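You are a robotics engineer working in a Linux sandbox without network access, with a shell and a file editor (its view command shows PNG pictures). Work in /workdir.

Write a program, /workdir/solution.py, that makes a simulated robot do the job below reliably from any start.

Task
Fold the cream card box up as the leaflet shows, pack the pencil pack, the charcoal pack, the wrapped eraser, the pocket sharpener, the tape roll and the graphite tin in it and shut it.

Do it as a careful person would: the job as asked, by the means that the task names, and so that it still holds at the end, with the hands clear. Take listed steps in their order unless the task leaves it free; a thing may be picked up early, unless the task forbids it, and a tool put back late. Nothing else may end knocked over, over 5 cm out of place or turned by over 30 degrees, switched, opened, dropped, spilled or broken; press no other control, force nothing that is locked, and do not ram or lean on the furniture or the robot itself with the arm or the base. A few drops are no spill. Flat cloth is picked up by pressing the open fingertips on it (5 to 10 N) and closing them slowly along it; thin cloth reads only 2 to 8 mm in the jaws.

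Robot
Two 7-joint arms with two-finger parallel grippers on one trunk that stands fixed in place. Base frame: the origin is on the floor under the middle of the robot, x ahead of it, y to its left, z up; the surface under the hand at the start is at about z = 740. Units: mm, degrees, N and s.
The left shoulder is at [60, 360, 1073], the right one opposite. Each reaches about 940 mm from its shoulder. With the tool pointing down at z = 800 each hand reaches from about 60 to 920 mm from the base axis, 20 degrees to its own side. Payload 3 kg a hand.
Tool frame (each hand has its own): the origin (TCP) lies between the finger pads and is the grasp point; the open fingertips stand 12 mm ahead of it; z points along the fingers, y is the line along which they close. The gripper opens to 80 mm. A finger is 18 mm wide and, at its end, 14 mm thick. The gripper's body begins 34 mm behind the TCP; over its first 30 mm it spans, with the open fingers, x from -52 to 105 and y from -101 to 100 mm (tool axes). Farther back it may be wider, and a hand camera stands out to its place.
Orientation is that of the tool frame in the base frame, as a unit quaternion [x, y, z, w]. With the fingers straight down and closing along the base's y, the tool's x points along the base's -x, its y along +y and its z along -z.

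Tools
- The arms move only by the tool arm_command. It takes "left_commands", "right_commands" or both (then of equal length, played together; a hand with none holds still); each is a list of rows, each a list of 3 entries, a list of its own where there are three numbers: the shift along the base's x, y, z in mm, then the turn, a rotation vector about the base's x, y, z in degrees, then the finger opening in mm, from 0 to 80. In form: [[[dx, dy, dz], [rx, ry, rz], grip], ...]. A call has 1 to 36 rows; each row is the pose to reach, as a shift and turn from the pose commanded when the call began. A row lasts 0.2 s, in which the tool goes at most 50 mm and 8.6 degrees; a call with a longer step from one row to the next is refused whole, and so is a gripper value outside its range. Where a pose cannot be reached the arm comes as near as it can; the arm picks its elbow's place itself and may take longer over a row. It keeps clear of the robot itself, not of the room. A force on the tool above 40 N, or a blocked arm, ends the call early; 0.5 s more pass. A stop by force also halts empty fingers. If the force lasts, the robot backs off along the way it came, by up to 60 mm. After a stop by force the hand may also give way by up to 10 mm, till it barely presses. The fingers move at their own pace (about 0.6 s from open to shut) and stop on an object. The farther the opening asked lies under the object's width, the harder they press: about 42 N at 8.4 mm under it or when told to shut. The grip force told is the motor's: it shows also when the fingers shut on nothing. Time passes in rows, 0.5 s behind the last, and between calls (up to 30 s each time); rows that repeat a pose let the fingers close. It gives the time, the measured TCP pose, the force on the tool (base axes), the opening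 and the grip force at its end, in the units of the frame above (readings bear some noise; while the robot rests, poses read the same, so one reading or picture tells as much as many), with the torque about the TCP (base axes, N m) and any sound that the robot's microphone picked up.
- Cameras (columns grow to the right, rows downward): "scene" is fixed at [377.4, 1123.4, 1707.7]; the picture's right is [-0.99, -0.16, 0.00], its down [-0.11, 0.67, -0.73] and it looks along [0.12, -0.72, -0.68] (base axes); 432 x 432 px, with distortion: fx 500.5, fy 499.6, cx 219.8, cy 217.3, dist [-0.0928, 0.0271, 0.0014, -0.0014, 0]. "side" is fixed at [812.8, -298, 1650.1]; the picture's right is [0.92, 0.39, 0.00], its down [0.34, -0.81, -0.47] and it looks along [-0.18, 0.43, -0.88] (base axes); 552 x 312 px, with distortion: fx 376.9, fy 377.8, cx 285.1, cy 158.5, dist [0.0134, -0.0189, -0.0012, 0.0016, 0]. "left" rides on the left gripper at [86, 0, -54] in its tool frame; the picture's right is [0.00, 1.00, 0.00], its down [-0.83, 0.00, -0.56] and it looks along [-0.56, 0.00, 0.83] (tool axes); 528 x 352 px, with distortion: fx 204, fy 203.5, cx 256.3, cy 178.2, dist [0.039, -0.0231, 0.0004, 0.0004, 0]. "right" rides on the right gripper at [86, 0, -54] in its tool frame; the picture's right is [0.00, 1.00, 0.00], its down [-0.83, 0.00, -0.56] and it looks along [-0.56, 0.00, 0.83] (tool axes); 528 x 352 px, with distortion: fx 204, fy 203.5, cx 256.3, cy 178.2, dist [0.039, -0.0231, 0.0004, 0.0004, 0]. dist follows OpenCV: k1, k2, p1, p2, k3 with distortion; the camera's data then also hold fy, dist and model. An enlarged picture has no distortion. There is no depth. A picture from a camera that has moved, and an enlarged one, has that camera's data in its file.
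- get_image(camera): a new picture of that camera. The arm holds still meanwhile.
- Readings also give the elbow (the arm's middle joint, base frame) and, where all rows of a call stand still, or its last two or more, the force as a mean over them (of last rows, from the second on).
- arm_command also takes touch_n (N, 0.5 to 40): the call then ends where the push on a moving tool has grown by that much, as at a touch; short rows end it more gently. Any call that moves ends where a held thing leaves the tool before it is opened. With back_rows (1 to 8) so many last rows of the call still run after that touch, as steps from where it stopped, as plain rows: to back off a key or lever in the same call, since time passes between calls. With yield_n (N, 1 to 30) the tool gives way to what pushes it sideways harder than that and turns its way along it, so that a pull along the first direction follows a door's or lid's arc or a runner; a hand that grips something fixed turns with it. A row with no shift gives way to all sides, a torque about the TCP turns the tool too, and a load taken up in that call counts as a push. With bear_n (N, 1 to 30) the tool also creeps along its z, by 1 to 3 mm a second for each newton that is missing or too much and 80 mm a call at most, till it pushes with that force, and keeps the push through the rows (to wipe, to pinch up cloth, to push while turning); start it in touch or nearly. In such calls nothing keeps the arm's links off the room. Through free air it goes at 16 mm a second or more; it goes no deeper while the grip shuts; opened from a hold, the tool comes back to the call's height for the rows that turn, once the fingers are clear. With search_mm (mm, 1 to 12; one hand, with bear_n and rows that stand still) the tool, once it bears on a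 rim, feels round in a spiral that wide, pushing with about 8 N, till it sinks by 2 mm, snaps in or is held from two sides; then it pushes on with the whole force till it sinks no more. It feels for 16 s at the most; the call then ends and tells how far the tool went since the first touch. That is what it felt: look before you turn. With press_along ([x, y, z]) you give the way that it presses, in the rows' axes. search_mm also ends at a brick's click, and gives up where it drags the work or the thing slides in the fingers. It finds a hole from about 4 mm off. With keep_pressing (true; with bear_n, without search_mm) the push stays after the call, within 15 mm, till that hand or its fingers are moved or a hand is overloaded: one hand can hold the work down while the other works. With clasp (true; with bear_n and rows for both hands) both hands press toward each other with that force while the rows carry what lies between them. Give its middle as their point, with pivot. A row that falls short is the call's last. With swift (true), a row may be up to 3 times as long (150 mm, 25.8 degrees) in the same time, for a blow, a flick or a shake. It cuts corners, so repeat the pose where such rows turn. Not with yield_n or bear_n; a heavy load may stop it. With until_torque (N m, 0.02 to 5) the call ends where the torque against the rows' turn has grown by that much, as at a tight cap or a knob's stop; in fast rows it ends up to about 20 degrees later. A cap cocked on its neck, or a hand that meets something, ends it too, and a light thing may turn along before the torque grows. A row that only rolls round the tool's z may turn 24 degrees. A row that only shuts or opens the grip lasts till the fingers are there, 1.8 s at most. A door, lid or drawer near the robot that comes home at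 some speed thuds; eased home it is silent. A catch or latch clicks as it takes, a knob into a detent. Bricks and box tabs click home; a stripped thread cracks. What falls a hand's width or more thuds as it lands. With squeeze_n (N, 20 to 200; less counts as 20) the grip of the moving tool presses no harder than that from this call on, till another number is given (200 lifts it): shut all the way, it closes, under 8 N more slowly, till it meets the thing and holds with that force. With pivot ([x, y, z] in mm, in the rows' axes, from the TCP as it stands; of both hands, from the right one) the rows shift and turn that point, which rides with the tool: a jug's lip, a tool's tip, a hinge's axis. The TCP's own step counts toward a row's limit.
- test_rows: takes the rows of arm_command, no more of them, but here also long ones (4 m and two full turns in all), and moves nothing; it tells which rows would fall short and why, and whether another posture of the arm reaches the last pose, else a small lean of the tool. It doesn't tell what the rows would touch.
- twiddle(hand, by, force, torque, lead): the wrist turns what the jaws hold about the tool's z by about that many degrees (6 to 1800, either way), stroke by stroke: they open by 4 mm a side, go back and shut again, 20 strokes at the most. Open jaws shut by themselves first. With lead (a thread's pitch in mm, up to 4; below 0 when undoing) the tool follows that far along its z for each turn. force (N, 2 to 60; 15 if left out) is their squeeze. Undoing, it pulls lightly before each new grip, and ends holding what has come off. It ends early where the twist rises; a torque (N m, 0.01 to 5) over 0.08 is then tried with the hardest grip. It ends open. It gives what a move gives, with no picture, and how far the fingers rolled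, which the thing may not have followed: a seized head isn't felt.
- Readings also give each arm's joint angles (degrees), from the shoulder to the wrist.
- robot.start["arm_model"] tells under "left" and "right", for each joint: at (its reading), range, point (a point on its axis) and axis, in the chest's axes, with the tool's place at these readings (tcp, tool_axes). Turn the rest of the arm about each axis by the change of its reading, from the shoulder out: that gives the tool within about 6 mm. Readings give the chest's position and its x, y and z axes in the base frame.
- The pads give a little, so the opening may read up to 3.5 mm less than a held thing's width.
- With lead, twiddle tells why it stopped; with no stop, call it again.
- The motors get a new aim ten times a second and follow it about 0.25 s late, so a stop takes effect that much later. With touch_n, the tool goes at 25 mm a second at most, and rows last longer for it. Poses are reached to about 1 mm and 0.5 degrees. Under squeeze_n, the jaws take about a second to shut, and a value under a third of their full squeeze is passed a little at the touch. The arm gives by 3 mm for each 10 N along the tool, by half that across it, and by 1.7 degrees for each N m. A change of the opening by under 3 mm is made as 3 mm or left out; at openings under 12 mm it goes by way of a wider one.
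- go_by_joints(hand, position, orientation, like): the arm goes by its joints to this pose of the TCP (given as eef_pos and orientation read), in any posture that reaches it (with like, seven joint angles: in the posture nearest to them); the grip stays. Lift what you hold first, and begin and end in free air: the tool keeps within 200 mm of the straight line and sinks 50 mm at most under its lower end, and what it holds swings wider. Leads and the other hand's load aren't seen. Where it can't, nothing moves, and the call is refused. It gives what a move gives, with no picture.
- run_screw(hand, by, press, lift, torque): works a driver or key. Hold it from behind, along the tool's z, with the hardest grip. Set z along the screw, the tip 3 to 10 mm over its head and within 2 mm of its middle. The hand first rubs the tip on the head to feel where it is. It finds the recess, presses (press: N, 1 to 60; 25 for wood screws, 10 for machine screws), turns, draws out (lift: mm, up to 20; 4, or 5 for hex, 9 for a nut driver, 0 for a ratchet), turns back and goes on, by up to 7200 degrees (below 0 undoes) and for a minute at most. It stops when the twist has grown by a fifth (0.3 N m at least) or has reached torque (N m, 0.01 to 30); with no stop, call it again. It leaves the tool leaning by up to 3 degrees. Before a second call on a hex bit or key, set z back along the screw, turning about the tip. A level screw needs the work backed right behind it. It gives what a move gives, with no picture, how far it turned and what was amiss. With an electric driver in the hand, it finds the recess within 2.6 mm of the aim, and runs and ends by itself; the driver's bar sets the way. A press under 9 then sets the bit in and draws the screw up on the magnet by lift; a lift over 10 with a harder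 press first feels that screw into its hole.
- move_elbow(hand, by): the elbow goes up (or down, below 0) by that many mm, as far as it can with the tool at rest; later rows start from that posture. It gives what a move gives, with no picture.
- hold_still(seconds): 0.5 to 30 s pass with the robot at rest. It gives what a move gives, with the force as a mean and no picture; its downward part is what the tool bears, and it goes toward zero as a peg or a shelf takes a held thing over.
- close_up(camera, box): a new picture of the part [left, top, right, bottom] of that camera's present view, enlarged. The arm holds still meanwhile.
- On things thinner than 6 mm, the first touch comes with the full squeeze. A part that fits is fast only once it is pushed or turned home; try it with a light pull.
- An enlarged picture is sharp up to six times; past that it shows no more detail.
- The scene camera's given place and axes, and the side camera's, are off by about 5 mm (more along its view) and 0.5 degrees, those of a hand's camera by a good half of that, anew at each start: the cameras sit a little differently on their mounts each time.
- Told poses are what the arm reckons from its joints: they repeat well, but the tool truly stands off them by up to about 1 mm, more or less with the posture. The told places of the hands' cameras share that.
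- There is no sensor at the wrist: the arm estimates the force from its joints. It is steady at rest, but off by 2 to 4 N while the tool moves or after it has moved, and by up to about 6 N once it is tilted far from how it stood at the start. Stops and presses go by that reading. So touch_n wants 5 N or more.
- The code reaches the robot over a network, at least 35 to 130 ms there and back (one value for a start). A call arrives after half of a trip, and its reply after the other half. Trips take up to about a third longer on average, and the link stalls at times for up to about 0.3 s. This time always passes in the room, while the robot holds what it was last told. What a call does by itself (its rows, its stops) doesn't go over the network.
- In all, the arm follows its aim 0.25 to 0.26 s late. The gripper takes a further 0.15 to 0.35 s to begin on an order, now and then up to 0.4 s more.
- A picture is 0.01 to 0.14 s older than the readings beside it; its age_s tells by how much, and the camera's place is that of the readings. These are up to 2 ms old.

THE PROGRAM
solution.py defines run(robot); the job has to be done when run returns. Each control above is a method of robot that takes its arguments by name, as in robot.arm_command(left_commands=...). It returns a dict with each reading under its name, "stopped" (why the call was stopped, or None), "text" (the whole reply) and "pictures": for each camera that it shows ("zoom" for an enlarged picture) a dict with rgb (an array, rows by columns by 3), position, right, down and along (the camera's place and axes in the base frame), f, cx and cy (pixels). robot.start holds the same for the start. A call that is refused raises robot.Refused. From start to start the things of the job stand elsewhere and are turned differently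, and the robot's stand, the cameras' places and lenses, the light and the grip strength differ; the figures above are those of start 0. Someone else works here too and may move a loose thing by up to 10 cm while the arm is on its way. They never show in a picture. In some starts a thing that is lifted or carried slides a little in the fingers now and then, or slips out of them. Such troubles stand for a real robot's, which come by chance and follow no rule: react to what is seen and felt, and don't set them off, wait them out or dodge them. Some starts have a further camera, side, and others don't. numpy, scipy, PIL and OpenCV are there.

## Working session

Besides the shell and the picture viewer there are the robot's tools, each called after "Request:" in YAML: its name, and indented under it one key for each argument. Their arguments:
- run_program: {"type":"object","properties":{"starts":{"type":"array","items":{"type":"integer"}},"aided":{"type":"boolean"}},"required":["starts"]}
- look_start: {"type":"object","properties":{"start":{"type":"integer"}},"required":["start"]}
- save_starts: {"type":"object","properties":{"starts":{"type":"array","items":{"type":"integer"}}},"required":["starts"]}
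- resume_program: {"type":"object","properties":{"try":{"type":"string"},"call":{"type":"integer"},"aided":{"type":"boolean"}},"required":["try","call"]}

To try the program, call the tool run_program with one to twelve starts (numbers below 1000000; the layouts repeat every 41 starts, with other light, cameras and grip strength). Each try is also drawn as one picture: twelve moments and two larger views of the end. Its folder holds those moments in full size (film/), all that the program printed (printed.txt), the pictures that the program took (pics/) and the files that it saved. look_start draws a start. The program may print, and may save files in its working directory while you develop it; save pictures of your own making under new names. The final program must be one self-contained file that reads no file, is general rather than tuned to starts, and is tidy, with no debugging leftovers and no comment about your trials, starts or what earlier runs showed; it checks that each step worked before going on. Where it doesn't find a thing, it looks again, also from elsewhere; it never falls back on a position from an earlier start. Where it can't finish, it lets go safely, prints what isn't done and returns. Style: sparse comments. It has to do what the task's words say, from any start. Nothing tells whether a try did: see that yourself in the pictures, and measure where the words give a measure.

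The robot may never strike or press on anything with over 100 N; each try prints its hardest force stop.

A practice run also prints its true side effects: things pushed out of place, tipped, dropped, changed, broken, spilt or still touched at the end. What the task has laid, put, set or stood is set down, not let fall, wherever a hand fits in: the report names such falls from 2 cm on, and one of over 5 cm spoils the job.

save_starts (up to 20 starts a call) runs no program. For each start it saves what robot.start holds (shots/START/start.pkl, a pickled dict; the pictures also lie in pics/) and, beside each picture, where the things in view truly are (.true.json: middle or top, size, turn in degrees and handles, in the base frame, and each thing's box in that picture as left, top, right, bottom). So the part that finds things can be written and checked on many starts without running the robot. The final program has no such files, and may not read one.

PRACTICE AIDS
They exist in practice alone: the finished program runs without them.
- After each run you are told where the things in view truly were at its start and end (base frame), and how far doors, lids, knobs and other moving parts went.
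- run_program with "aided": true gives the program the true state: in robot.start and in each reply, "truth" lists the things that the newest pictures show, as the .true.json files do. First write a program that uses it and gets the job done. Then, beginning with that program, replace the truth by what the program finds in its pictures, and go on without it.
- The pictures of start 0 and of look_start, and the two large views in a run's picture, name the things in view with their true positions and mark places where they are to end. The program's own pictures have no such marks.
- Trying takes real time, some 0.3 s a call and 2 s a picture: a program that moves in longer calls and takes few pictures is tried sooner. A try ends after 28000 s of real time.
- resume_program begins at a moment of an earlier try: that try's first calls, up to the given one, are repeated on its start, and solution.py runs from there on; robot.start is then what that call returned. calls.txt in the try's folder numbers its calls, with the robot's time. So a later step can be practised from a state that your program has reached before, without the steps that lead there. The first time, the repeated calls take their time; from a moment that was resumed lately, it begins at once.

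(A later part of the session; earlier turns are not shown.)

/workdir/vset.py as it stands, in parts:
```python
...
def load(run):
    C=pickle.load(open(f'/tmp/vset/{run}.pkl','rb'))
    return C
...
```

```bash
cd /workdir; cat prog/a_geo.py; cat dry.py; cat lg.sh; ls; ls runs 2>/dev/null | tail -30
```

```text
"""Fold the card box as its leaflet shows, pack the six goods and shut it.

Box frame: origin on the table under the middle of the base, +y toward the lid,
+x toward the box's right side. A hand pose is (fingertip point, rotation, opening).
"""
import itertools
import re
from contextlib import suppress
from functools import partial

import cv2
import numpy as np
from scipy.optimize import minimize
from scipy.spatial.transform import Rotation

HANDS = ('left', 'right')
OTHER = {'left': 'right', 'right': 'left'}
SIDE = {-1: 'left', 1: 'right'}
END = {-1: 'front', 1: 'back'}
TIP = np.array([0.0, 0.0, 12.0])
TABLE = 740
CARD = 2.6
MID = CARD / 2


class Trouble(Exception):
    """A step did not go as planned."""


def vec(*values):
    return np.array(values, float)


def sin(a):
    return np.sin(np.radians(a))


def cos(a):
    return np.cos(np.radians(a))


def wrap(a, period=360):
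    return (a + period / 2) % period - period / 2


def norm(v):
    return np.linalg.norm(v, axis=-1)


def turn(rotvec):
    return cv2.Rodrigues(np.radians(np.asarray(rotvec, float)))[0]


def rotvec(matrix):
    return Rotation.from_matrix(matrix).as_rotvec(degrees=True)


def rx(a):
    return turn((a, 0, 0))


def ry(a):
    return turn((0, a, 0))


def rz(a):
    return turn((0, 0, a))


def tool(yaw, lean=0):
    """Fingers down, camera toward yaw; lean moves the wrist to the camera's side."""
    return rz(yaw) @ ry(lean) @ rx(180)


def shifted(pose, x=0, y=0, z=0):
    return (pose[0] + vec(x, y, z), *pose[1:])


def opened(pose, opening):
    return (pose[0], pose[1], opening)


def between(a, b, u):
    return a[0] + u * (b[0] - a[0]), turn(u * rotvec(b[1] @ a[1].T)) @ a[1], b[2]


def flipped(path):
    return [(p, r @ rz(180), g) for p, r, g in path]


def either_way(path):
    return [path, flipped(path)]


def as_chosen(make_pose, plain, chosen):
    """make_pose with the hand turned half round, if the chosen pose is that against the plain one."""
    if np.allclose(plain[1], chosen[1], atol=.5):
        return make_pose
    return lambda *args: flipped([make_pose(*args)])[0]


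def corners(xs, ys, zs):
    return np.array(list(itertools.product(xs, ys, zs)), float)


# ---------------------------------------------------------------- the box

class Panel:
    def __init__(self, parent, pivot, axis, outline):
        self.parent, self.pivot, self.axis = parent, vec(*pivot, MID), vec(*axis, 0)
        self.outline = np.array(outline, float)
        run = np.roll(self.outline, -1, 0) - self.outline
        self.normals = np.c_[run[:, 1], -run[:, 0]] / norm(run)[:, None]
        self.normals *= np.sign(self.normals[0] @ (self.outline[0] - self.outline.mean(0)))
        self.offsets = (self.normals * self.outline).sum(1)
        self.rim = np.array([(*(p + d * u), *n) for p, d, n in zip(self.outline, run, self.normals)
                             for k in [max(1, round(norm(d) / 5))] for u in (np.arange(k) + .5) / k])

    def holds(self, xy):
        return (xy @ self.normals.T - self.offsets).max(-1) < 0


def make_panels():
    def whole(half):
        return half + [(-x, y) for x, y in half[::-1]]

    panels = {
        'base': Panel(None, (0, 0), (1, 0), whole([(101.5, -76.5), (101.5, 76.5)])),
        'front wall': Panel('base', (0, -76.5), (-1, 0), whole([(102.5, -76.5), (102.5, -123.6)])),
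        'wall top': Panel('front wall', (0, -123.6), (-1, 0), whole([(98.5, -123.6), (98.5, -130.3)])),
        'inner wall': Panel('wall top', (0, -130.3), (-1, 0), whole([(98.5, -130.3), (96, -175.2)])),
        'back wall': Panel('base', (0, 76.5), (1, 0), whole([(102, 76.5), (102, 123.6)])),
        'lid': Panel('back wall', (0, 123.6), (1, 0), whole([(97.5, 123.6), (97.5, 266.8)])),
        'flap': Panel('lid', (0, 266.8), (1, 0), whole([(92, 266.8), (81, 305.5)])),
    }
    for m, name in SIDE.items():
        for part, parent, (x, y), axis, outline in (
                ('side', 'base', (101.5, 0), (0, -m),
                 [(101.5, -73.2), (148.5, -73.2), (148.5, 73.2), (101.5, 73.2)]),
                ('front ear', f'{name} side', (125, -73.2), (-1, 0),
                 [(104.5, -73.2), (146.8, -73.2), (146.8, -112), (137, -132.8), (104.5, -132.8)]),
                ('back ear', f'{name} side', (125, 73.2), (1, 0),
                 [(104.5, 73.2), (146.8, 73.2), (146.8, 107), (137, 128), (104.5, 128)]),
                ('tab', 'inner wall', (56, -175.2), (-1, 0),
                 [(39.5, -175.2), (72.5, -175.2), (72.5, -178), (39.5, -178)]),
                ('wing', 'lid', (96.8, 195), (0, -m),
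                 [(96.8, 130), (104, 131.5), (113, 136), (122, 146), (136.2, 172), (136.2, 245), (96.8, 260)])):
            panels[f'{name} {part}'] = Panel(parent, (m * x, y), axis, [(m * u, v) for u, v in outline])
    return panels


PANELS = make_panels()
NAMES = list(PANELS)
RIM = np.vstack([p.rim for p in PANELS.values()])
RIM_PANEL = np.concatenate([[i] * len(p.rim) for i, p in enumerate(PANELS.values())])


def hinged(folds):
    """Rotation and shift of each panel in the box frame, for fold angles by name."""
    frames = {'base': (np.eye(3), np.zeros(3))}
    for name in NAMES[1:]:
        panel = PANELS[name]
        r, t = frames[panel.parent]
        if folds.get(name):
            fold = turn(panel.axis * folds[name])
            r, t = r @ fold, r @ (panel.pivot - fold @ panel.pivot) + t
        frames[name] = r, t
    return frames


def on_panel(folds, name, point, rotation, opening):
    """A hand pose given in a panel's flat coordinates, carried along by the folds."""
    r, t = hinged(folds)[name]
    return r @ point + t, r @ rotation, opening


class Box:
    def __init__(self, place, folds=()):
        self.place, self.folds = vec(*place), dict(folds)
        self.origin, self.axes = vec(*place[:2], TABLE), rz(place[2])

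    def at(self, place):
        return Box(place, self.folds)

    def folded(self, folds):
        return Box(self.place, {**self.folds, **folds})

    def world(self, points):
        return np.asarray(points, float) @ self.axes.T + self.origin

    def local(self, points):
        return (np.asarray(points, float) - self.origin) @ self.axes

    def tcp(self, pose):
        r = self.axes @ pose[1]
        return self.world(pose[0]) - r @ TIP, r

    def frames(self):
        frames = hinged(self.folds).values()
        return self.axes @ np.array([r for r, _ in frames]), self.world([t for _, t in frames])

    def rim(self):
        """Points along the edges of all panels, in the base frame."""
        r, t = self.frames()
        return np.einsum('nij,nj->ni', r[RIM_PANEL, :, :2], RIM[:, :2]) + t[RIM_PANEL]

    def top(self):
        return max(self.rim()[:, 2].max(), TABLE + 60)


"""kinematic dry run: dry.py [-v] starts..."""
import pickle,json,time,sys,glob,os,traceback
for f in sorted(glob.glob('/workdir/prog/[a-z]_*.py')): exec(compile(''.join(l if not l.rstrip().endswith('#D') or "log('  s" in l and 'spot' not in l or "log('  r" in l or "log('  n" in l or "log('  go" in l or 'TROUBLE' in l else '\n' for l in open(f)),f,'exec'))
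np.set_printoptions(precision=1,suppress=True,linewidth=200)
OUT=[]
def covered(*a): return np.float64(1)
def log(*a): OUT.append(' '.join(map(str,a)))
def st(*a): pass
LAY={'pencil pack':(0,95),'charcoal pack':(-10,33),'wrapped eraser':(-48,-28),'pocket sharpener':(48,-28),'tape roll':(-48,-92),'graphite tin':(48,-92)}
class Refused(Exception): pass
class Fake:
    Refused=Refused
    def __init__(s,st):
        s.start=st; s.arms={h:Arm(st,h) for h in HANDS}; s.q={h:vec(*st[h+'_joint angles']) for h in HANDS}
        s.cmd={h:(vec(*st[h+'_eef_pos']),Rotation.from_quat(st[h+'_orientation']).as_matrix()) for h in HANDS}
        s.g={h:80 for h in HANDS}; s.t=0; s.reset()
    def reset(s): s.room=99; s.gap=999
    def reply(s,text=''):
        r={'stopped':None,'text':text,'time_s':s.t}
        for h in HANDS:
            p,R=s.cmd[h]; r[h+'_eef_pos']=p.tolist(); r[h+'_orientation']=Rotation.from_matrix(R).as_quat().tolist()
            r[h+'_joint angles']=s.q[h].tolist(); r[h+'_grip_width']=s.g[h]; r[h+'_wrist_force']=[0,0,0]
        return r
    def arm_command(s,left_commands=None,right_commands=None,**k):
        C={h:c for h,c in zip(HANDS,(left_commands,right_commands)) if c}; c0=dict(s.cmd); n=len(next(iter(C.values()))); assert n<=36
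        text=''
        for i in range(n):
            for h,c in C.items():
                d,t,g=c[i]; assert 0<=g<=80,g
                p,R=c0[h][0]+d,turn(t)@c0[h][1]
                assert norm(p-s.cmd[h][0])<=50,norm(p-s.cmd[h][0]); assert norm(rotvec(R@s.cmd[h][1].T))<=8.6
                q=s.arms[h].follow(s.q[h],p,R)
                if q is None or s.arms[h].room(q)<-5: text='out of reach'; log('OUT OF REACH',h,p,q); break
                s.q[h]=q; s.cmd[h]=p,R; s.g[h]=g; s.room=min(s.room,s.arms[h].room(q))
            if text=='out of reach': break
            if i%3==0 or i==n-1: 
                g_=gap(*(s.arms[h].balls(s.q[h]) for h in HANDS)); s.gap=min(s.gap,g_)
                if g_<7: log('  GAP',f'{g_:.0f}',sys._getframe(3).f_code.co_name,sys._getframe(3).f_lineno,sys._getframe(4).f_lineno,list(C),*[s.cmd[h][0].round() for h in HANDS])
        s.t+=.2*n+.65; text=text or ('click' if k.get('squeeze_n')==20 else '')
        return s.reply(text)
    def go_by_joints(s,hand,position,orientation,like):
        R=Rotation.from_quat(orientation).as_matrix(); q=s.arms[hand].follow(vec(*like),vec(*position),R)
        if q is None: raise Refused('no')
        s.t+=1+abs(q-s.q[hand]).max()/40; s.q[hand]=q; s.cmd[hand]=vec(*position),R
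        return s.reply()
class Dry(Job):
    def glance(s,*n): return 0,s.box
    def look_over(s):
        x,y,_=s.box.place; s.lookout('left',(min(x,600)-40,max(y+80,20),1050),125); s.lookout('right',(min(x,600)-40,min(y-80,160),1050),235)
    def spot(s,*a): return True
    def view(s,h): return None
    def width(s,h):
        g=s.last[h+'_grip_width']
        return g if g else {'take':30,'put':30,'snap_front':9}.get(sys._getframe(1).f_code.co_name,0)
    def pinch(s,o,*a,**k): s.grip(o,wait=4,**k)
    def lift(s,*a):
        try: Job.lift(s,*a[:3],a[3][:1],*a[4:])
        except Trouble as t:
            if 'pad' not in str(t): raise
    def press(s,*a):
        try: Job.press(s,*a)
        except Trouble as t:
            if 'held down' not in str(t): raise
def mk(n):
    st=pickle.load(open(f'/workdir/shots/{n}/start.pkl','rb')); T={}
    for f in glob.glob(f'/workdir/shots/{n}/pics/*.true.json'): T.update({t['name']:t for t in json.load(open(f))['things']})
    j=Dry(Fake(st)); j.woods={'right':0}; t=T['cream card box']; j.box=Box((*t['centre'][:2],t['yaw']))
    t=T.get('goods tray'); known={25:(690,-260,84)}
    tray=Box((*t['centre'][:2],t['yaw']) if t else known.get(n,(560,j.box.place[1]-400 if j.box.place[1]>60 else -380,20)))
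    j.places={g:vec(*tray.world((*LAY[g.name],5)),tray.place[2]) for g in GOODS}
    j.surround=S=Surround([],View(st['pictures']['scene']),{},j.box,[j.places[g] for g in GOODS])
    tall=np.zeros((len(S.XS),len(S.YS)),np.uint8); tall[S.XS>max(790,S.edge+520,j.box.rim()[:,0].max()+35)]=1; tall[:,S.YS<min(-560,S.wall)]=1
    S.room=np.minimum(cv2.distanceTransform(1-tall,cv2.DIST_L2,5),100)*S.CELL
    return j
def one(n):
    OUT.clear(); j=mk(n); t0=time.process_time(); R=j.robot; summ=[]; 
    sl=j.slide
    def slide(t): summ.append(f'>{t[0]:.0f},{t[1]:.0f},{t[2]:.0f}'); sl(t)
    j.slide=slide
    for i,(what,step) in enumerate(j.steps()):
        if i==0 or i>=int(os.environ.get('LAST',99)): continue
        R.reset(); log('==',i,what,f'{R.t:.0f}'); c=time.process_time()
        try: j.persist(step,tries=1)
        except Trouble as t: summ.append(f'!!{i}:{t}'); break
        except Exception: summ.append(traceback.format_exc()[-700:]); break
        log(f'   room {R.room:.0f} gap {R.gap:.0f} cpu {time.process_time()-c:.0f}')
        if R.room<2 or R.gap<6: summ.append(f'[{i}:r{R.room:.0f}g{R.gap:.0f}]')
    return n,f'edge {j.surround.edge:.0f} t {R.t:.0f} cpu {time.process_time()-t0:.0f}',' '.join(summ),'\n'.join(OUT)
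if __name__=='__main__':
    from multiprocessing import Pool
    v='-v' in sys.argv; N=[int(a) for a in sys.argv[1:] if a!='-v'] or range(40)
    with Pool(2) as P:
        for r in P.imap(one,N): print(*r[:3],'\n'+r[3] if v else '',flush=True)
#!/bin/sh
# lg.sh run from to : log of steps from..to, with folds that are done left out
awk -v a=$2 -v b=$3 '/=====/{s=$4; if(s=="END")s=99} s>=a&&s<=b' runs/$1*/log.txt | grep -v '   go \[' | sed -E "$( [ $2 -ge 7 ] && echo 's/ (LB|LF|Ls|RB|RF|Rs)=[0-9-]+//g;' ) $( [ $2 -ge 8 ] && echo 's/ (fw|iw|wt|Lt|Rt)=[0-9-]+//g;' ) s/\. / /g; s/\.\]/]/g; s/ +/ /g; s/\[ /[/g; s/ \]/]/g" | cut -c1-${4:-200}
arm.py
build.py
dev.py
dry.py
exp
geo.py
last.sh
lg.sh
lib0.py
mk.py
mont.py
off.py
ot.py
packopt.py
pics
prog
runs
shots
solution.py
start0
t2_.py
t3_.py
t4_.py
t5_.py
t6_.py
t_.py
tools_summ.py
topv.py
tr.sh
vset.py
vshow.py
vt.py
vt2.py
063_start10
063_start16
063_start19
063_start24
063_start35
063_start8
064_start10
065_start19
066_start42
066_start44
066_start45
066_start47
066_start48
066_start50
066_start52
066_start54
066_start55
066_start56
067_start58
067_start61
067_start62
067_start63
067_start64
067_start68
067_start71
067_start74
067_start77
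067_start78
067_start79
067_start80
```

```bash
cd /workdir; ./lg.sh 067_start80 8 8 170 | head -60; echo ......; ./lg.sh 067_start77 8 8 170 | head -24; ls runs/067_start80; grep -n "=====" runs/067_start80/log.txt | head -20; grep -n "=====" runs/067_start77/log.txt | head -20
```

```text
232 447 ===== 8 pack the pencil pack (real 855 cpu 48)
232 447 stage 13 [-51 -4 45 156 6 28 30]
237 458 look [519.8 207.5 -16] [177.4 286] | box[1.6 -1.1]-0.0/0
238 458 spot pencil pack [462 -413.8 745 139] 0.97 err [2 -0.8 0] -0 tilt 0
240 461 spot pencil pack [461.9 -413.6 745 139.1] 0.96 err [1.9 -0.6 0] 0 tilt 0
242 467 gripped L[-187.5 292.4 300.1][-0.7 -1.1 0.7]80 R[115.4 -612.5 10.8][-0.8 -0.7 0.5]27 box[1.6 -1.1]-0.0/0
246 479 >> arm_command stopped in row 2 (right hand): the force on the tool changed by as much as was asked; the commanded pose now lies on the row's line, as far along a
246 479 down L[-187.7 292.3 300.2][0 0.3 0.9]80 R[0.2 41.7 62.8][0.3 -0.5 -0.2]26 box[-10.9 133.6]-0.0/0
249 483 >> arm_command stopped in row 7 (right hand): the force on the tool changed by as much as was asked; the commanded pose now lies on the row's line, as far along a
249 483 down L[-187.7 292.3 300.3][-0.9 1 0.6]80 R[0.4 36.4 51][1.6 0.8 1.3]26 box[-10.9 133.6]-0.0/0
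252 487 >> arm_command stopped in row 4 (right hand): the force on the tool changed by as much as was asked; the commanded pose now lies on the row's line, as far along a
252 487 down L[-187.7 292.3 300.3][-0.8 0.3 0.9]80 R[0 31.5 50.8][0.3 -0.7 0.5]26 box[-11.2 134.6]-0.0/0
256 490 look [545.3 343.4 -16.2] [283.3 521] | box[0.8 -0.2]0.2/0
257 490 covered 0.0 err [30.8 145.8 2.6] -0 tilt 0
257 490 spot pencil pack [528.4 238.6 740 164.3] 0.86 err [2.4 1.6 0] 0 tilt 0
257 490 settle 80.0 [520 200 -15]
257 490 routes [(24, 7), (24, 7), (24, 7)] now 25
257 490 stage 22 [46 59 15 55 -14 67 -105]
261 499 look [545.5 343.5 -16.1] [304.9 544] | box[0.7 -0.3]0.1/0
265 507 slid L[-185 302.6 300.3][-1.9 -1.4 -0.4]80 R[-0.8 -72.6 24.3][0.2 -1.6 0.8]9 box[0.7 1.2]0.0/0
269 511 look [519.7 201.4 -15.3] [264.8 464] | box[1.6 -1]0.3/0
269 511 stage 34 [42 52 15 68 -14 61 74]
273 519 look [520 201.8 -15.4] [283.9 492] | box[1.5 -1.5]0.4/0
277 521 spot pencil pack [506.1 110.1 740 164.1] 0.52 err [1.1 2.1 0] -1 tilt 0
277 521 stage 34 [33 31 15 105 -11 45 69]
281 525 look [520.2 201.3 -15.3] [248.2 449] | box[1.2 -1]0.3/0
282 525 spot pencil pack [506.4 109 740 164.9] 0.96 err [1.4 1 0] -0 tilt 0
284 528 spot pencil pack [506.6 109.1 740 164.7] 0.93 err [1.6 1.1 0] -0 tilt 0
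286 537 gripped L[-186.5 300.2 300.3][-3.1 0.9 -1]80 R[11 -92.1 5.6][-1.3 -0.1 -0.4]36 box[1.3 -5.2]0.3/0
289 545 down L[-186.5 300.2 300.2][-1.5 -0.8 -1.5]80 R[-0 41 6][1.4 0.6 -0.9]36 box[-10.5 128.5]0.3/1
293 549 look [543.9 328.6 -15.4] [313.1 563] | box[0.3 -0.5]0.4/0
294 549 covered 0.0 err [25.8 132.1 2.6] -0 tilt 0
294 549 spot pencil pack [530 237.3 740 164.7] 0.86 err [1 1.3 0] -0 tilt 0
294 549 settle 80.0 [520 200 -15]
294 549 routes [(24, 6), (24, 6), (24, 6)] now 25
294 549 stage 30 [44 56 15 62 -14 64 -106]
298 558 look [544.2 327.9 -15.2] [308.3 588] | box[-0.2 0]0.2/0
302 567 slid L[-184.8 302.5 300.3][-2.6 0.2 -1.2]80 R[0.8 -73.7 25.1][0.7 -0.7 0.3]9 box[0 0]0.0/0
306 570 look [519.4 200.3 -14.6] [251.3 455] | box[0.6 -0.1]-0.4/0
306 570 stage 34 [42 52 15 69 -13 61 73]
310 578 look [519.2 201.2 -14.8] [269.2 446] | box[1.1 -0.9]-0.2/0
317 582 spot pencil pack [505.8 109.5 740 165] 0.54 err [0.8 1.5 0] -1 tilt 0
317 582 stage 34 [33 31 15 105 -11 45 68]
321 586 look [519.3 200.7 -14.7] [256.6 448] | box[0.8 -0.5]-0.3/0
322 586 spot pencil pack [506.6 108.4 740 165.2] 0.95 err [1.6 0.4 0] -1 tilt 0
324 588 spot pencil pack [506.6 108.4 740 165.3] 0.94 err [1.6 1.4 0] 0 tilt 0
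326 598 gripped L[-182.7 303 300.3][-2.6 -1.4 -0.7]80 R[10 -92.1 5.9][1 0.4 1]36 box[0.9 -4.6]-0.3/0
329 606 down L[-182.7 303 300.3][-3.4 -0.6 -1.7]80 R[-0.4 41.4 6.3][0.4 0.5 -1]36 box[-9.2 128.2]-0.3/0
333 609 look [543.3 328.2 -15] [326 559] | box[0.1 -1.2]-0.0/0
334 609 covered 0.0 err [25.9 131.8 2.6] 0 tilt 0
334 609 spot pencil pack [530.2 236.6 740 164.8] 0.86 err [2.2 0.6 0] -0 tilt 0
334 609 settle 80.0 [520 200 -15]
334 609 routes [(24, 6), (24, 6), (24, 6)] now 25
334 609 stage 30 [44 55 15 62 -14 64 -106]
338 619 look [543.1 327.6 -14.8] [251 546] | box[0.1 -0.6]-0.2/0
342 628 slid L[-184.7 302.6 300.2][-2.2 1.2 -1.9]80 R[0.3 -74.5 24.8][-0 0.1 1]9 box[1.2 -0.7]0.0/0
346 631 look [519.7 199.7 -14.8] [248.2 449] | box[1.5 -0.3]-0.2/0
346 631 stage 34 [42 52 15 69 -13 61 73]
350 639 look [519.4 200.6 -15.1] [293.1 516] | box[1.9 -1.1]0.1/0
357 642 spot pencil pack [506.2 106.6 740 162.4] 0.53 err [0.2 -0.4 0] -3 tilt 0
......
242 476 ===== 8 pack the pencil pack (real 900 cpu 51)
242 476 stage 13 [-3 2 15 150 -1 28 36]
247 488 look [515 198.3 -13.9] [187.2 289] | box[1 -0]-0.1/0
248 488 spot pencil pack [486.9 -269.6 745 156.6] 0.97 err [1.9 -0.6 0] -0 tilt 0
250 491 spot pencil pack [527.9 -259.8 745 157] 0.93 err [1.9 0.2 0] -0 tilt 0
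250 491 stage 13 [-3 8 15 142 -4 31 38]
255 496 look [514.9 198.3 -14] [190 290] | box[1.1 0]-0.0/0
256 496 spot pencil pack [527.6 -260.5 745 156.3] 0.95 err [1.6 -0.5 0] -1 tilt 0
258 499 spot pencil pack [528.1 -260.2 745 156.5] 0.97 err [2.1 -0.2 0] -0 tilt 0
259 501 >> arm_command stopped in row 7 (right hand): the force on the tool changed by as much as was asked; the commanded pose now lies on the row's line, as far along a
259 501 not taken
259 501 L[-174.6 308.9 300.3][-2.1 -0.4 0.8]80 R[124.2 -441.2 22.3][1.3 1 -1]35 box[1.1 0]-0.0/0
261 504 stage 13 [-3 8 15 142 -4 31 38]
265 507 look [514.9 198.3 -14] [190.5 290] | box[1.2 -0]0.0/0
266 507 spot pencil pack [527.7 -260.6 745 156.4] 0.95 err [1.7 -0.6 0] -1 tilt 0
268 510 spot pencil pack [527.8 -260.4 745 156.4] 0.97 err [1.8 -0.4 0] -1 tilt 0
269 512 >> arm_command stopped in row 7 (right hand): the force on the tool changed by as much as was asked; the commanded pose now lies on the row's line, as far along a
269 512 not taken
269 512 L[-174.8 308.8 300.3][-2.6 -1.2 0.9]80 R[123.9 -442.6 22.2][2 0.6 1.3]35 box[1.2 -0]0.0/0
271 515 stage 13 [-3 8 15 142 -4 31 38]
275 518 look [514.8 198.2 -14] [191.5 292] | box[1.2 0.1]0.0/0
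276 518 spot pencil pack [528.8 -260.7 745 156.5] 0.96 err [2.8 -0.7 0] -1 tilt 0
278 521 spot pencil pack [527.5 -260.2 745 156.5] 0.97 err [1.5 -0.2 0] -0 tilt 0
279 523 >> arm_command stopped in row 7 (right hand): the force on the tool changed by as much as was asked; the commanded pose now lies on the row's line, as far along a
calls.txt
film
film.png
log.txt
pics
printed.txt
replies.txt
solution.py
states.pkl
views.pkl
1:  0     0 ===== 0 find the box and the goods (real 0 cpu 0)
10: 14    23 ===== 1 fold side 1 (real 50 cpu 11)
21: 45    87 ===== 2 fold side 2 (real 191 cpu 19)
39: 90   174 ===== 3 fold the left back ear (real 340 cpu 26)
52:119   230 ===== 4 fold the right back ear (real 436 cpu 37)
67:152   294 ===== 5 fold the left front ear (real 553 cpu 41)
75:173   331 ===== 6 fold the right front ear (real 626 cpu 43)
83:193   366 ===== 7 roll the front wall over (real 696 cpu 45)
103:232   447 ===== 8 pack the pencil pack (real 855 cpu 48)
366:647  1048 ===== 9 pack the charcoal pack (real 1833 cpu 114)
377:665  1081 ===== 10 pack the wrapped eraser (real 1884 cpu 115)
387:682  1112 ===== 11 pack the pocket sharpener (real 1930 cpu 117)
397:699  1141 ===== 12 pack the tape roll (real 1976 cpu 118)
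413:722  1177 ===== 13 pack the graphite tin (real 2035 cpu 119)
424:739  1205 ===== 14 raise the lid (real 2076 cpu 120)
430:757  1248 ===== 15 fold the flap (real 2187 cpu 124)
436:774  1283 ===== 16 raise the wings (real 2280 cpu 130)
450:806  1348 ===== 17 fold the left wing in (real 2450 cpu 136)
459:827  1388 ===== 18 fold the right wing in (real 2548 cpu 138)
468:848  1427 ===== 19 bend the lid (real 2630 cpu 140)
1:  0     0 ===== 0 find the box and the goods (real 0 cpu 1)
10: 14    23 ===== 1 fold side 1 (real 70 cpu 12)
21: 45    86 ===== 2 fold side 2 (real 198 cpu 23)
39: 92   178 ===== 3 fold the left back ear (real 350 cpu 34)
47:113   227 ===== 4 fold the right back ear (real 428 cpu 35)
62:150   299 ===== 5 fold the left front ear (real 554 cpu 40)
70:171   335 ===== 6 fold the right front ear (real 628 cpu 44)
78:192   372 ===== 7 roll the front wall over (real 702 cpu 46)
101:242   476 ===== 8 pack the pencil pack (real 900 cpu 51)
```

```bash
cd /workdir; grep -n "" runs/067_start80/calls.txt | sed -n 240,250p | cut -c1-220; python3 - <<'E'
import pickle
S=pickle.load(open('runs/067_start80/states.pkl','rb'))
print(type(S),len(S))
k=list(S)[:3] if isinstance(S,dict) else S[0]
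print(str(k)[:600])
E
sed -n 1,400p runs/067_start80/replies.txt | grep -n -E "^(24[2-7])" | cut -c1-500; ls runs/067_start80/pics | sed -n 1,400p | tr '\n' ' ' | cut -c1-2500
```

```text
240:240 461.2 s get_image
241:241 463.6 s arm_command
242:242 466.8 s arm_command
243:243 474.7 s arm_command
244:244 476.8 s arm_command
245:245 477.6 s arm_command
246:246 478.8 s arm_command
247:247 479.9 s arm_command
248:248 481.0 s arm_command
249:249 483.0 s arm_command
250:250 484.1 s arm_command
<class 'dict'> 22
[0, 14, 45]
000_left.json 000_left.png 000_right.json 000_right.png 000_scene.json 000_scene.png 000_side.json 000_side.png 002_left.json 002_left.png 003_right.json 003_right.png 005_left.json 005_left.png 006_right.json 006_right.png 009_left.json 009_left.png 010_right.json 010_right.png 012_left.json 012_left.png 013_right.json 013_right.png 016_right.json 016_right.png 021_left.json 021_left.png 022_right.json 022_right.png 029_right.json 029_right.png 056_left.json 056_left.png 057_right.json 057_right.png 062_left.json 062_left.png 063_right.json 063_right.png 072_left.json 072_left.png 073_right.json 073_right.png 078_left.json 078_left.png 079_right.json 079_right.png 087_left.json 087_left.png 111_left.json 111_left.png 112_right.json 112_right.png 117_left.json 117_left.png 118_right.json 118_right.png 125_left.json 125_left.png 135_left.json 135_left.png 136_right.json 136_right.png 140_left.json 140_left.png 141_right.json 141_right.png 144_left.json 144_left.png 145_right.json 145_right.png 149_left.json 149_left.png 150_right.json 150_right.png 158_left.json 158_left.png 159_right.json 159_right.png 163_left.json 163_left.png 164_right.json 164_right.png 171_left.json 171_left.png 181_left.json 181_left.png 182_right.json 182_right.png 187_left.json 187_left.png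 188_right.json 188_right.png 194_right.json 194_right.png 204_left.json 204_left.png 205_right.json 205_right.png 209_left.json 209_left.png 210_right.json 210_right.png 216_right.json 216_right.png 226_left.json 226_left.png 227_right.json 227_right.png 231_left.json 231_left.png 232_right.json 232_right.png 238_right.json 238_right.png 247_right.json 247_right.png 269_left.json 269_left.png 270_right.json 270_right.png 274_left.json 274_left.png 275_right.json 275_right.png 276_right.json 276_right.png 278_right.json 278_right.png 294_left.json 294_left.png 295_right.json 295_right.png 296_right.json 296_right.png 299_left.json 299_left.png 300_right.json 300_right.png 308_left.json 308_left.png 309_right.json 309_right.png 312_left.json 312_left.png 313_right.json 313_right.png 314_right.json 314_right.png 316_left.json 316_left.png 317_right.json 317_right.png 320_left.json 320_left.png 321_right.json 321_right.png 322_right.json 322_right.png 325_right.json 325_right.png 333_left.json 333_left.png 334_right.json 334_right.png 335_right.json 335_right.png 339_left.json 339_left.png 340_right.json 340_right.png 347_left.json 347_left.png 348_right.json 348_right.png 351_left.json 351_left.png
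```

```bash
cd /workdir; cat dev.py | head -120; grep -n "" runs/067_start80/replies.txt | sed -n '1,6p' | cut -c1-400; wc runs/067_start80/replies.txt; ls runs/067_start80/film; tail -40 runs/067_start80/printed.txt | cut -c1-300
```

```text
# ================================================================ development harness
import pickle, base64, json, time, zlib, traceback
np.set_printoptions(precision=1, suppress=True, linewidth=220)
LOG = open('log.txt', 'w')
REP = open('replies.txt', 'w')
SHORT = {'right side': 'Rs', 'left side': 'Ls', 'right front ear': 'RF', 'left front ear': 'LF', 'right back ear': 'RB',
         'left back ear': 'LB', 'front wall': 'fw', 'wall top': 'wt', 'inner wall': 'iw', 'back wall': 'bw', 'lid': 'lid',
         'left lid wing': 'Lw', 'right lid wing': 'Rw', 'lid flap': 'flap', 'left wing': 'Lw', 'right wing': 'Rw', 'flap': 'flap',
         'left tab': 'Lt', 'right tab': 'Rt'}
DEV = dict(n=0, T={}, fresh=[], views=[], states={}, t=0, job=None, t0=time.time())


def log(*a):
    print(f"{DEV['n']:3d} {DEV['t']:5.0f}", *a, file=LOG, flush=True)


def note(r):
    print(json.dumps({'n': DEV['n'], **{k: v for k, v in r.items() if k not in ('pictures', 'arm_model')}}, default=str), file=REP, flush=True)
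    DEV['t'] = r.get('time_s', DEV['t'])
    DEV['fresh'] = r.get('truth') or []
    DEV['T'].update({t['name']: t for t in DEV['fresh']})


class Proxy:
    def __init__(self, robot):
        self._r, self.start, self.Refused = robot, dict(robot.start), robot.Refused
        note(robot.start)

    def __getattr__(self, name):
        def call(**k):
            r = getattr(self._r, name)(**k)
            DEV['n'] += 1
            note(r)
            extra = [l for l in r['text'].split('\n') if l and not l.startswith(('time_s', 'left_', 'right_', 'chest', 'left joints', 'right joints', 'stops so far'))]
            if extra and name != 'get_image':
                log('   >>', name, ' | '.join(extra)[:300])
            DEV['picture'] = r.get('pictures')
            return r
        return call


def true_good(good, place):
    t = DEV['T'].get(good.name)
    return '' if not t else f"err {place[:3] - vec(*t['centre'][:2], t['foot_top_z'][0])} {wrap(place[3] - t['yaw'], 180):.0f} tilt {t['tilt']}"


def truth(box=None):
    box, t = box or DEV['job'].box, DEV['T'].get('cream card box')
    if not t:
        return ''
    c = box.local(vec(*t['centre']))
    return (f"box{c[:2]}{wrap(t['yaw'] - box.place[2]):.1f}/{t['tilt']} "
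            + ' '.join(f"{k}={v:.0f}" for k, v in sorted((SHORT[x['name'][15:]], x['now']) for x in DEV['fresh'] if abs(x.get('now', 0)) > 1)))


def st(tag=''):
    j = DEV['job']
    log(f"{tag:9s} L{j.tip('left')}{j.force('left')}{j.width('left'):.0f} R{j.tip('right')}{j.force('right')}{j.width('right'):.0f}", truth())


def belief(b=None):
    b = b or DEV['job'].box
    return f"{b.place} " + ' '.join(f'{k}={v:.0f}' for k, v in sorted((SHORT[k], v) for k, v in b.folds.items() if abs(v) > .3))


_view = Rig.view


def _dev_view(self, hand):
    v = _view(self, hand)
    position, r = self.tcp(hand)
    p = dict(DEV['picture'][hand])
    p['rgb'] = cv2.imencode('.png', p['rgb'])[1].tobytes() if KEEP else None
    DEV['views'].append(dict(n=DEV['n'], picture=p, hand=hand, tip=position + r @ TIP, rotation=r, opening=self.width(hand),
                             trim=self.trims[hand].copy(), place=self.box.place, folds=dict(self.box.folds), truth=dict(DEV['T']),
                             tcp={h: self.tcp(h) for h in HANDS}))
    return v


Rig.view = _dev_view


def checkpoint(job, index):
    DEV['states'][DEV['n']] = zlib.compress(pickle.dumps((index, DEV['n'], DEV['T'], {k: freeze(v) for k, v in job.__dict__.items() if k != 'robot'})))
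    pickle.dump(DEV['states'], open('states.pkl', 'wb'))
    pickle.dump(DEV['views'], open('views.pkl', 'wb'))


def freeze(v):
    if isinstance(v, Good):
        return ('GOOD', v.name)
    if type(v).__module__ == Box.__module__ and hasattr(v, '__dict__'):
        return ('OBJ', type(v).__name__, freeze(v.__dict__))
    if type(v) is dict:
        return {freeze(k): freeze(x) for k, x in v.items() if k not in ('pictures', 'arm_model')}
    if type(v) is list:
        return [freeze(x) for x in v]
    return v


def thaw(v):
    if type(v) is tuple and len(v) == 2 and isinstance(v[0], str) and v[0] == 'GOOD':
        return next(g for g in GOODS if g.name == v[1])
    if type(v) is tuple and len(v) == 3 and isinstance(v[0], str) and v[0] == 'OBJ':
        o = object.__new__(globals()[v[1]])
        o.__dict__.update(thaw(v[2]))
        return o
    if type(v) is dict:
        return {thaw(k): thaw(x) for k, x in v.items()}
    if type(v) is list:
        return [thaw(x) for x in v]
    return v


def run(robot):
    robot, first = Proxy(robot), 0
    if STATE:
        first, DEV['n'], DEV['T'], state = pickle.loads(zlib.decompress(base64.b64decode(STATE)))
1:{"n": 0, "stopped": null, "text": "time_s: 0.0\nleft_eef_pos: [594.3, 32.0, 1045.6]\nleft_orientation: [0.0, 1.0, 0.0, 0.0]\nleft_wrist_force: [0.0, 0.0, 0.0]\nleft_torque: [0.0, 0.0, 0.0]\nleft_grip_width: 80.0\nleft_grasp_force: 0.1\nleft_joint angles: [26.9, 14.8, 5.1, 102.9, -1.5, 62.3, 32.5]\nleft_elbow: [200.0, 281.0, 1357.0]\nright_eef_pos: [452.0, -460.9, 992.6]\nright_orientation: [0.0,
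2:{"n": 1, "stopped": null, "text": "time_s: 2.6\nleft_eef_pos: [559.7, 280.1, 1081.8]\nleft_orientation: [0.0, 1.0, 0.0, 0.0]\nleft_wrist_force: [-0.2, 1.6, 2.2]\nleft_torque: [-0.16, -0.02, 0.07]\nleft_grip_width: 80.0\nleft_grasp_force: 0.0\nleft_joint angles: [14.1, -7.5, -4.8, 125.6, -0.7, 61.9, 9.7]\nleft_elbow: [101.1, 357.1, 1397.2]\nright_eef_pos: [559.7, -169.9, 1082.4]\nright_orientatio
3:{"n": 2, "stopped": null, "text": "taken", "taken": "", "truth": [{"name": "cream card box", "centre": [479.0, 95.0, 741.0], "size": [203.0, 153.0, 3.0], "yaw": -60.0, "tilt": 0, "foot_top_z": [740.0, 743.0]}, {"name": "pencil pack", "centre": [460.0, -413.0, 753.0], "size": [135.0, 28.0, 17.0], "yaw": 139.0, "tilt": 0, "foot_top_z": [745.0, 762.0]}, {"name": "cream card box inside", "top": [480
4:{"n": 3, "stopped": null, "text": "taken", "taken": "", "truth": [{"name": "cream card box", "centre": [479.0, 95.0, 741.0], "size": [203.0, 153.0, 3.0], "yaw": -60.0, "tilt": 0, "foot_top_z": [740.0, 743.0]}, {"name": "pencil pack", "centre": [460.0, -413.0, 753.0], "size": [135.0, 28.0, 17.0], "yaw": 139.0, "tilt": 0, "foot_top_z": [745.0, 762.0]}, {"name": "cream card box inside", "top": [480
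5:{"n": 4, "stopped": null, "text": "time_s: 4.6\nleft_eef_pos: [565.3, 279.8, 1080.3]\nleft_orientation: [-0.001, 0.966, 0.001, -0.259]\nleft_wrist_force: [-2.6, 1.1, -0.4]\nleft_torque: [-0.07, -0.13, 0.18]\nleft_grip_width: 80.0\nleft_grasp_force: 0.1\nleft_joint angles: [12.7, 12.7, -5.7, 98.3, 4.6, 98.9, 6.3]\nleft_elbow: [208.0, 335.0, 1363.0]\nright_eef_pos: [565.8, -170.3, 1080.4]\nright_o
6:{"n": 5, "stopped": null, "text": "taken", "taken": "", "truth": [{"name": "cream card box", "centre": [479.0, 95.0, 741.0], "size": [203.0, 153.0, 3.0], "yaw": -60.0, "tilt": 0, "foot_top_z": [740.0, 743.0]}, {"name": "pencil pack", "centre": [460.0, -413.0, 753.0], "size": [135.0, 28.0, 17.0], "yaw": 139.0, "tilt": 0, "foot_top_z": [745.0, 762.0]}, {"name": "cream card box inside", "top": [480
    895  439714 3537575 runs/067_start80/replies.txt
00_0s.png
01_49s.png
02_101s.png
03_146s.png
04_256s.png
05_359s.png
06_556s.png
07_772s.png
08_953s.png
09_1116s.png
10_1377s.png
11_1532s.png
```

```bash
cd /workdir; python3 - <<'E'
import json
for l in open('runs/067_start80/replies.txt'):
    r=json.loads(l)
    if 240<=r['n']<=256:
        T={t['name']:t for t in r.get('truth') or []}
        print(r['n'],r.get('time_s'),r.get('right_eef_pos'),r.get('right_wrist_force'),r.get('right_torque'),r.get('right_grip_width'),[(k[:6],T[k]['centre'],T[k]['yaw'],T[k]['tilt']) for k in('cream card box','pencil pack') if k in T], str(r.get('stopped'))[:50], r['text'][-90:].replace('\n',' ') if 'sound' in r['text'] else '')
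E
grep -il "someone\|moved" runs/067_start80/* 2>/dev/null
```

```text
240 None None None None None [('cream ', [521.0, 206.0, 742.0], -16.0, 0), ('pencil', [460.0, -413.0, 753.0], 139.0, 0)] None 
241 463.6 [462.2, -413.2, 762.8] [-0.9, -0.5, 0.5] [0.11, -0.34, 0.07] 45.4 [('cream ', [521.0, 206.0, 742.0], -16.0, 0), ('pencil', [460.0, -413.0, 753.0], 139.0, 0)] None 
242 466.8 [462.2, -413.2, 762.8] [-1.0, -0.5, 0.4] [0.11, -0.35, 0.07] 27.0 [('cream ', [521.0, 206.0, 742.0], -16.0, 0), ('pencil', [461.0, -412.0, 754.0], 139.0, 0)] None 
243 474.7 [520.5, 149.0, 815.9] [0.7, -0.3, 0.1] [0.15, -0.27, 0.01] 26.4 [('cream ', [530.0, 242.0, 741.0], -20.0, 0), ('pencil', [520.0, 150.0, 797.0], 160.0, 1)] None 
244 476.8 [531.3, 247.2, 815.7] [0.6, 0.0, -0.3] [-0.02, -0.02, 0.19] 26.4 [('cream ', [546.0, 337.0, 742.0], -16.0, 0), ('pencil', [530.0, 248.0, 797.0], 164.0, 1)] None 
245 477.6 [531.3, 247.2, 815.7] [0.7, 0.2, -0.3] [-0.01, 0.02, 0.2] 26.4 [('cream ', [546.0, 338.0, 741.0], -16.0, 0), ('pencil', [530.0, 248.0, 797.0], 164.0, 1)] None 
246 478.8 [531.4, 247.5, 814.8] [0.1, -0.6, -0.2] [0.22, 0.02, 0.32] 26.4 [('cream ', [546.0, 339.0, 741.0], -16.0, 0), ('pencil', [530.0, 248.0, 796.0], 164.0, 2)] stopped in row 2 (right hand): the force on the to 
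247 479.9 [531.4, 247.5, 823.6] [0.1, -1.2, -1.0] [0.28, 0.01, 0.04] 26.4 [('cream ', [546.0, 339.0, 741.0], -16.0, 0), ('pencil', [530.0, 248.0, 805.0], 164.0, 2)] None 
248 481.0 [529.5, 242.1, 822.9] [0.2, -0.1, 0.1] [0.06, 0.08, 0.17] 26.4 [('cream ', [546.0, 339.0, 741.0], -16.0, 0), ('pencil', [529.0, 243.0, 804.0], 164.0, 2)] None 
249 483.0 [530.1, 242.3, 803.0] [1.7, 0.3, 1.3] [0.01, 0.08, 0.15] 26.4 [('cream ', [546.0, 339.0, 742.0], -16.0, 0), ('pencil', [529.0, 243.0, 785.0], 164.0, 2)] stopped in row 7 (right hand): the force on the to 
250 484.1 [528.9, 242.1, 810.0] [1.0, -1.6, -1.4] [0.43, 0.0, -0.09] 26.4 [('cream ', [546.0, 339.0, 742.0], -16.0, 0), ('pencil', [528.0, 243.0, 792.0], 164.0, 2)] None 
251 485.2 [527.6, 236.9, 809.7] [0.1, -0.7, 0.2] [0.3, 0.27, -0.11] 26.4 [('cream ', [546.0, 339.0, 742.0], -16.0, 0), ('pencil', [527.0, 237.0, 791.0], 164.0, 1)] None 
252 486.7 [528.5, 237.9, 802.8] [0.1, -0.8, 0.5] [0.22, -0.12, 0.03] 26.4 [('cream ', [546.0, 340.0, 742.0], -16.0, 0), ('pencil', [527.0, 238.0, 785.0], 164.0, 1)] stopped in row 4 (right hand): the force on the to 
253 488.6 [527.4, 236.7, 803.0] [-0.1, -0.6, 1.0] [0.31, -0.04, 0.04] 34.4 [('cream ', [546.0, 343.0, 742.0], -16.0, 0), ('pencil', [526.0, 237.0, 748.0], 164.0, 0)] None 
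254 489.9 [527.7, 237.1, 881.2] [-0.4, -0.4, -0.6] [0.14, 0.05, -0.02] 34.4 [('cream ', [546.0, 343.0, 741.0], -16.0, 0), ('pencil', [526.0, 237.0, 748.0], 164.0, 0)] None 
255 None None None None None [('cream ', [546.0, 343.0, 741.0], -16.0, 0), ('pencil', [526.0, 237.0, 748.0], 164.0, 0)] None 
256 None None None None None [('cream ', [546.0, 343.0, 741.0], -16.0, 0), ('pencil', [526.0, 237.0, 748.0], 164.0, 0)] None 
runs/067_start80/solution.py
```

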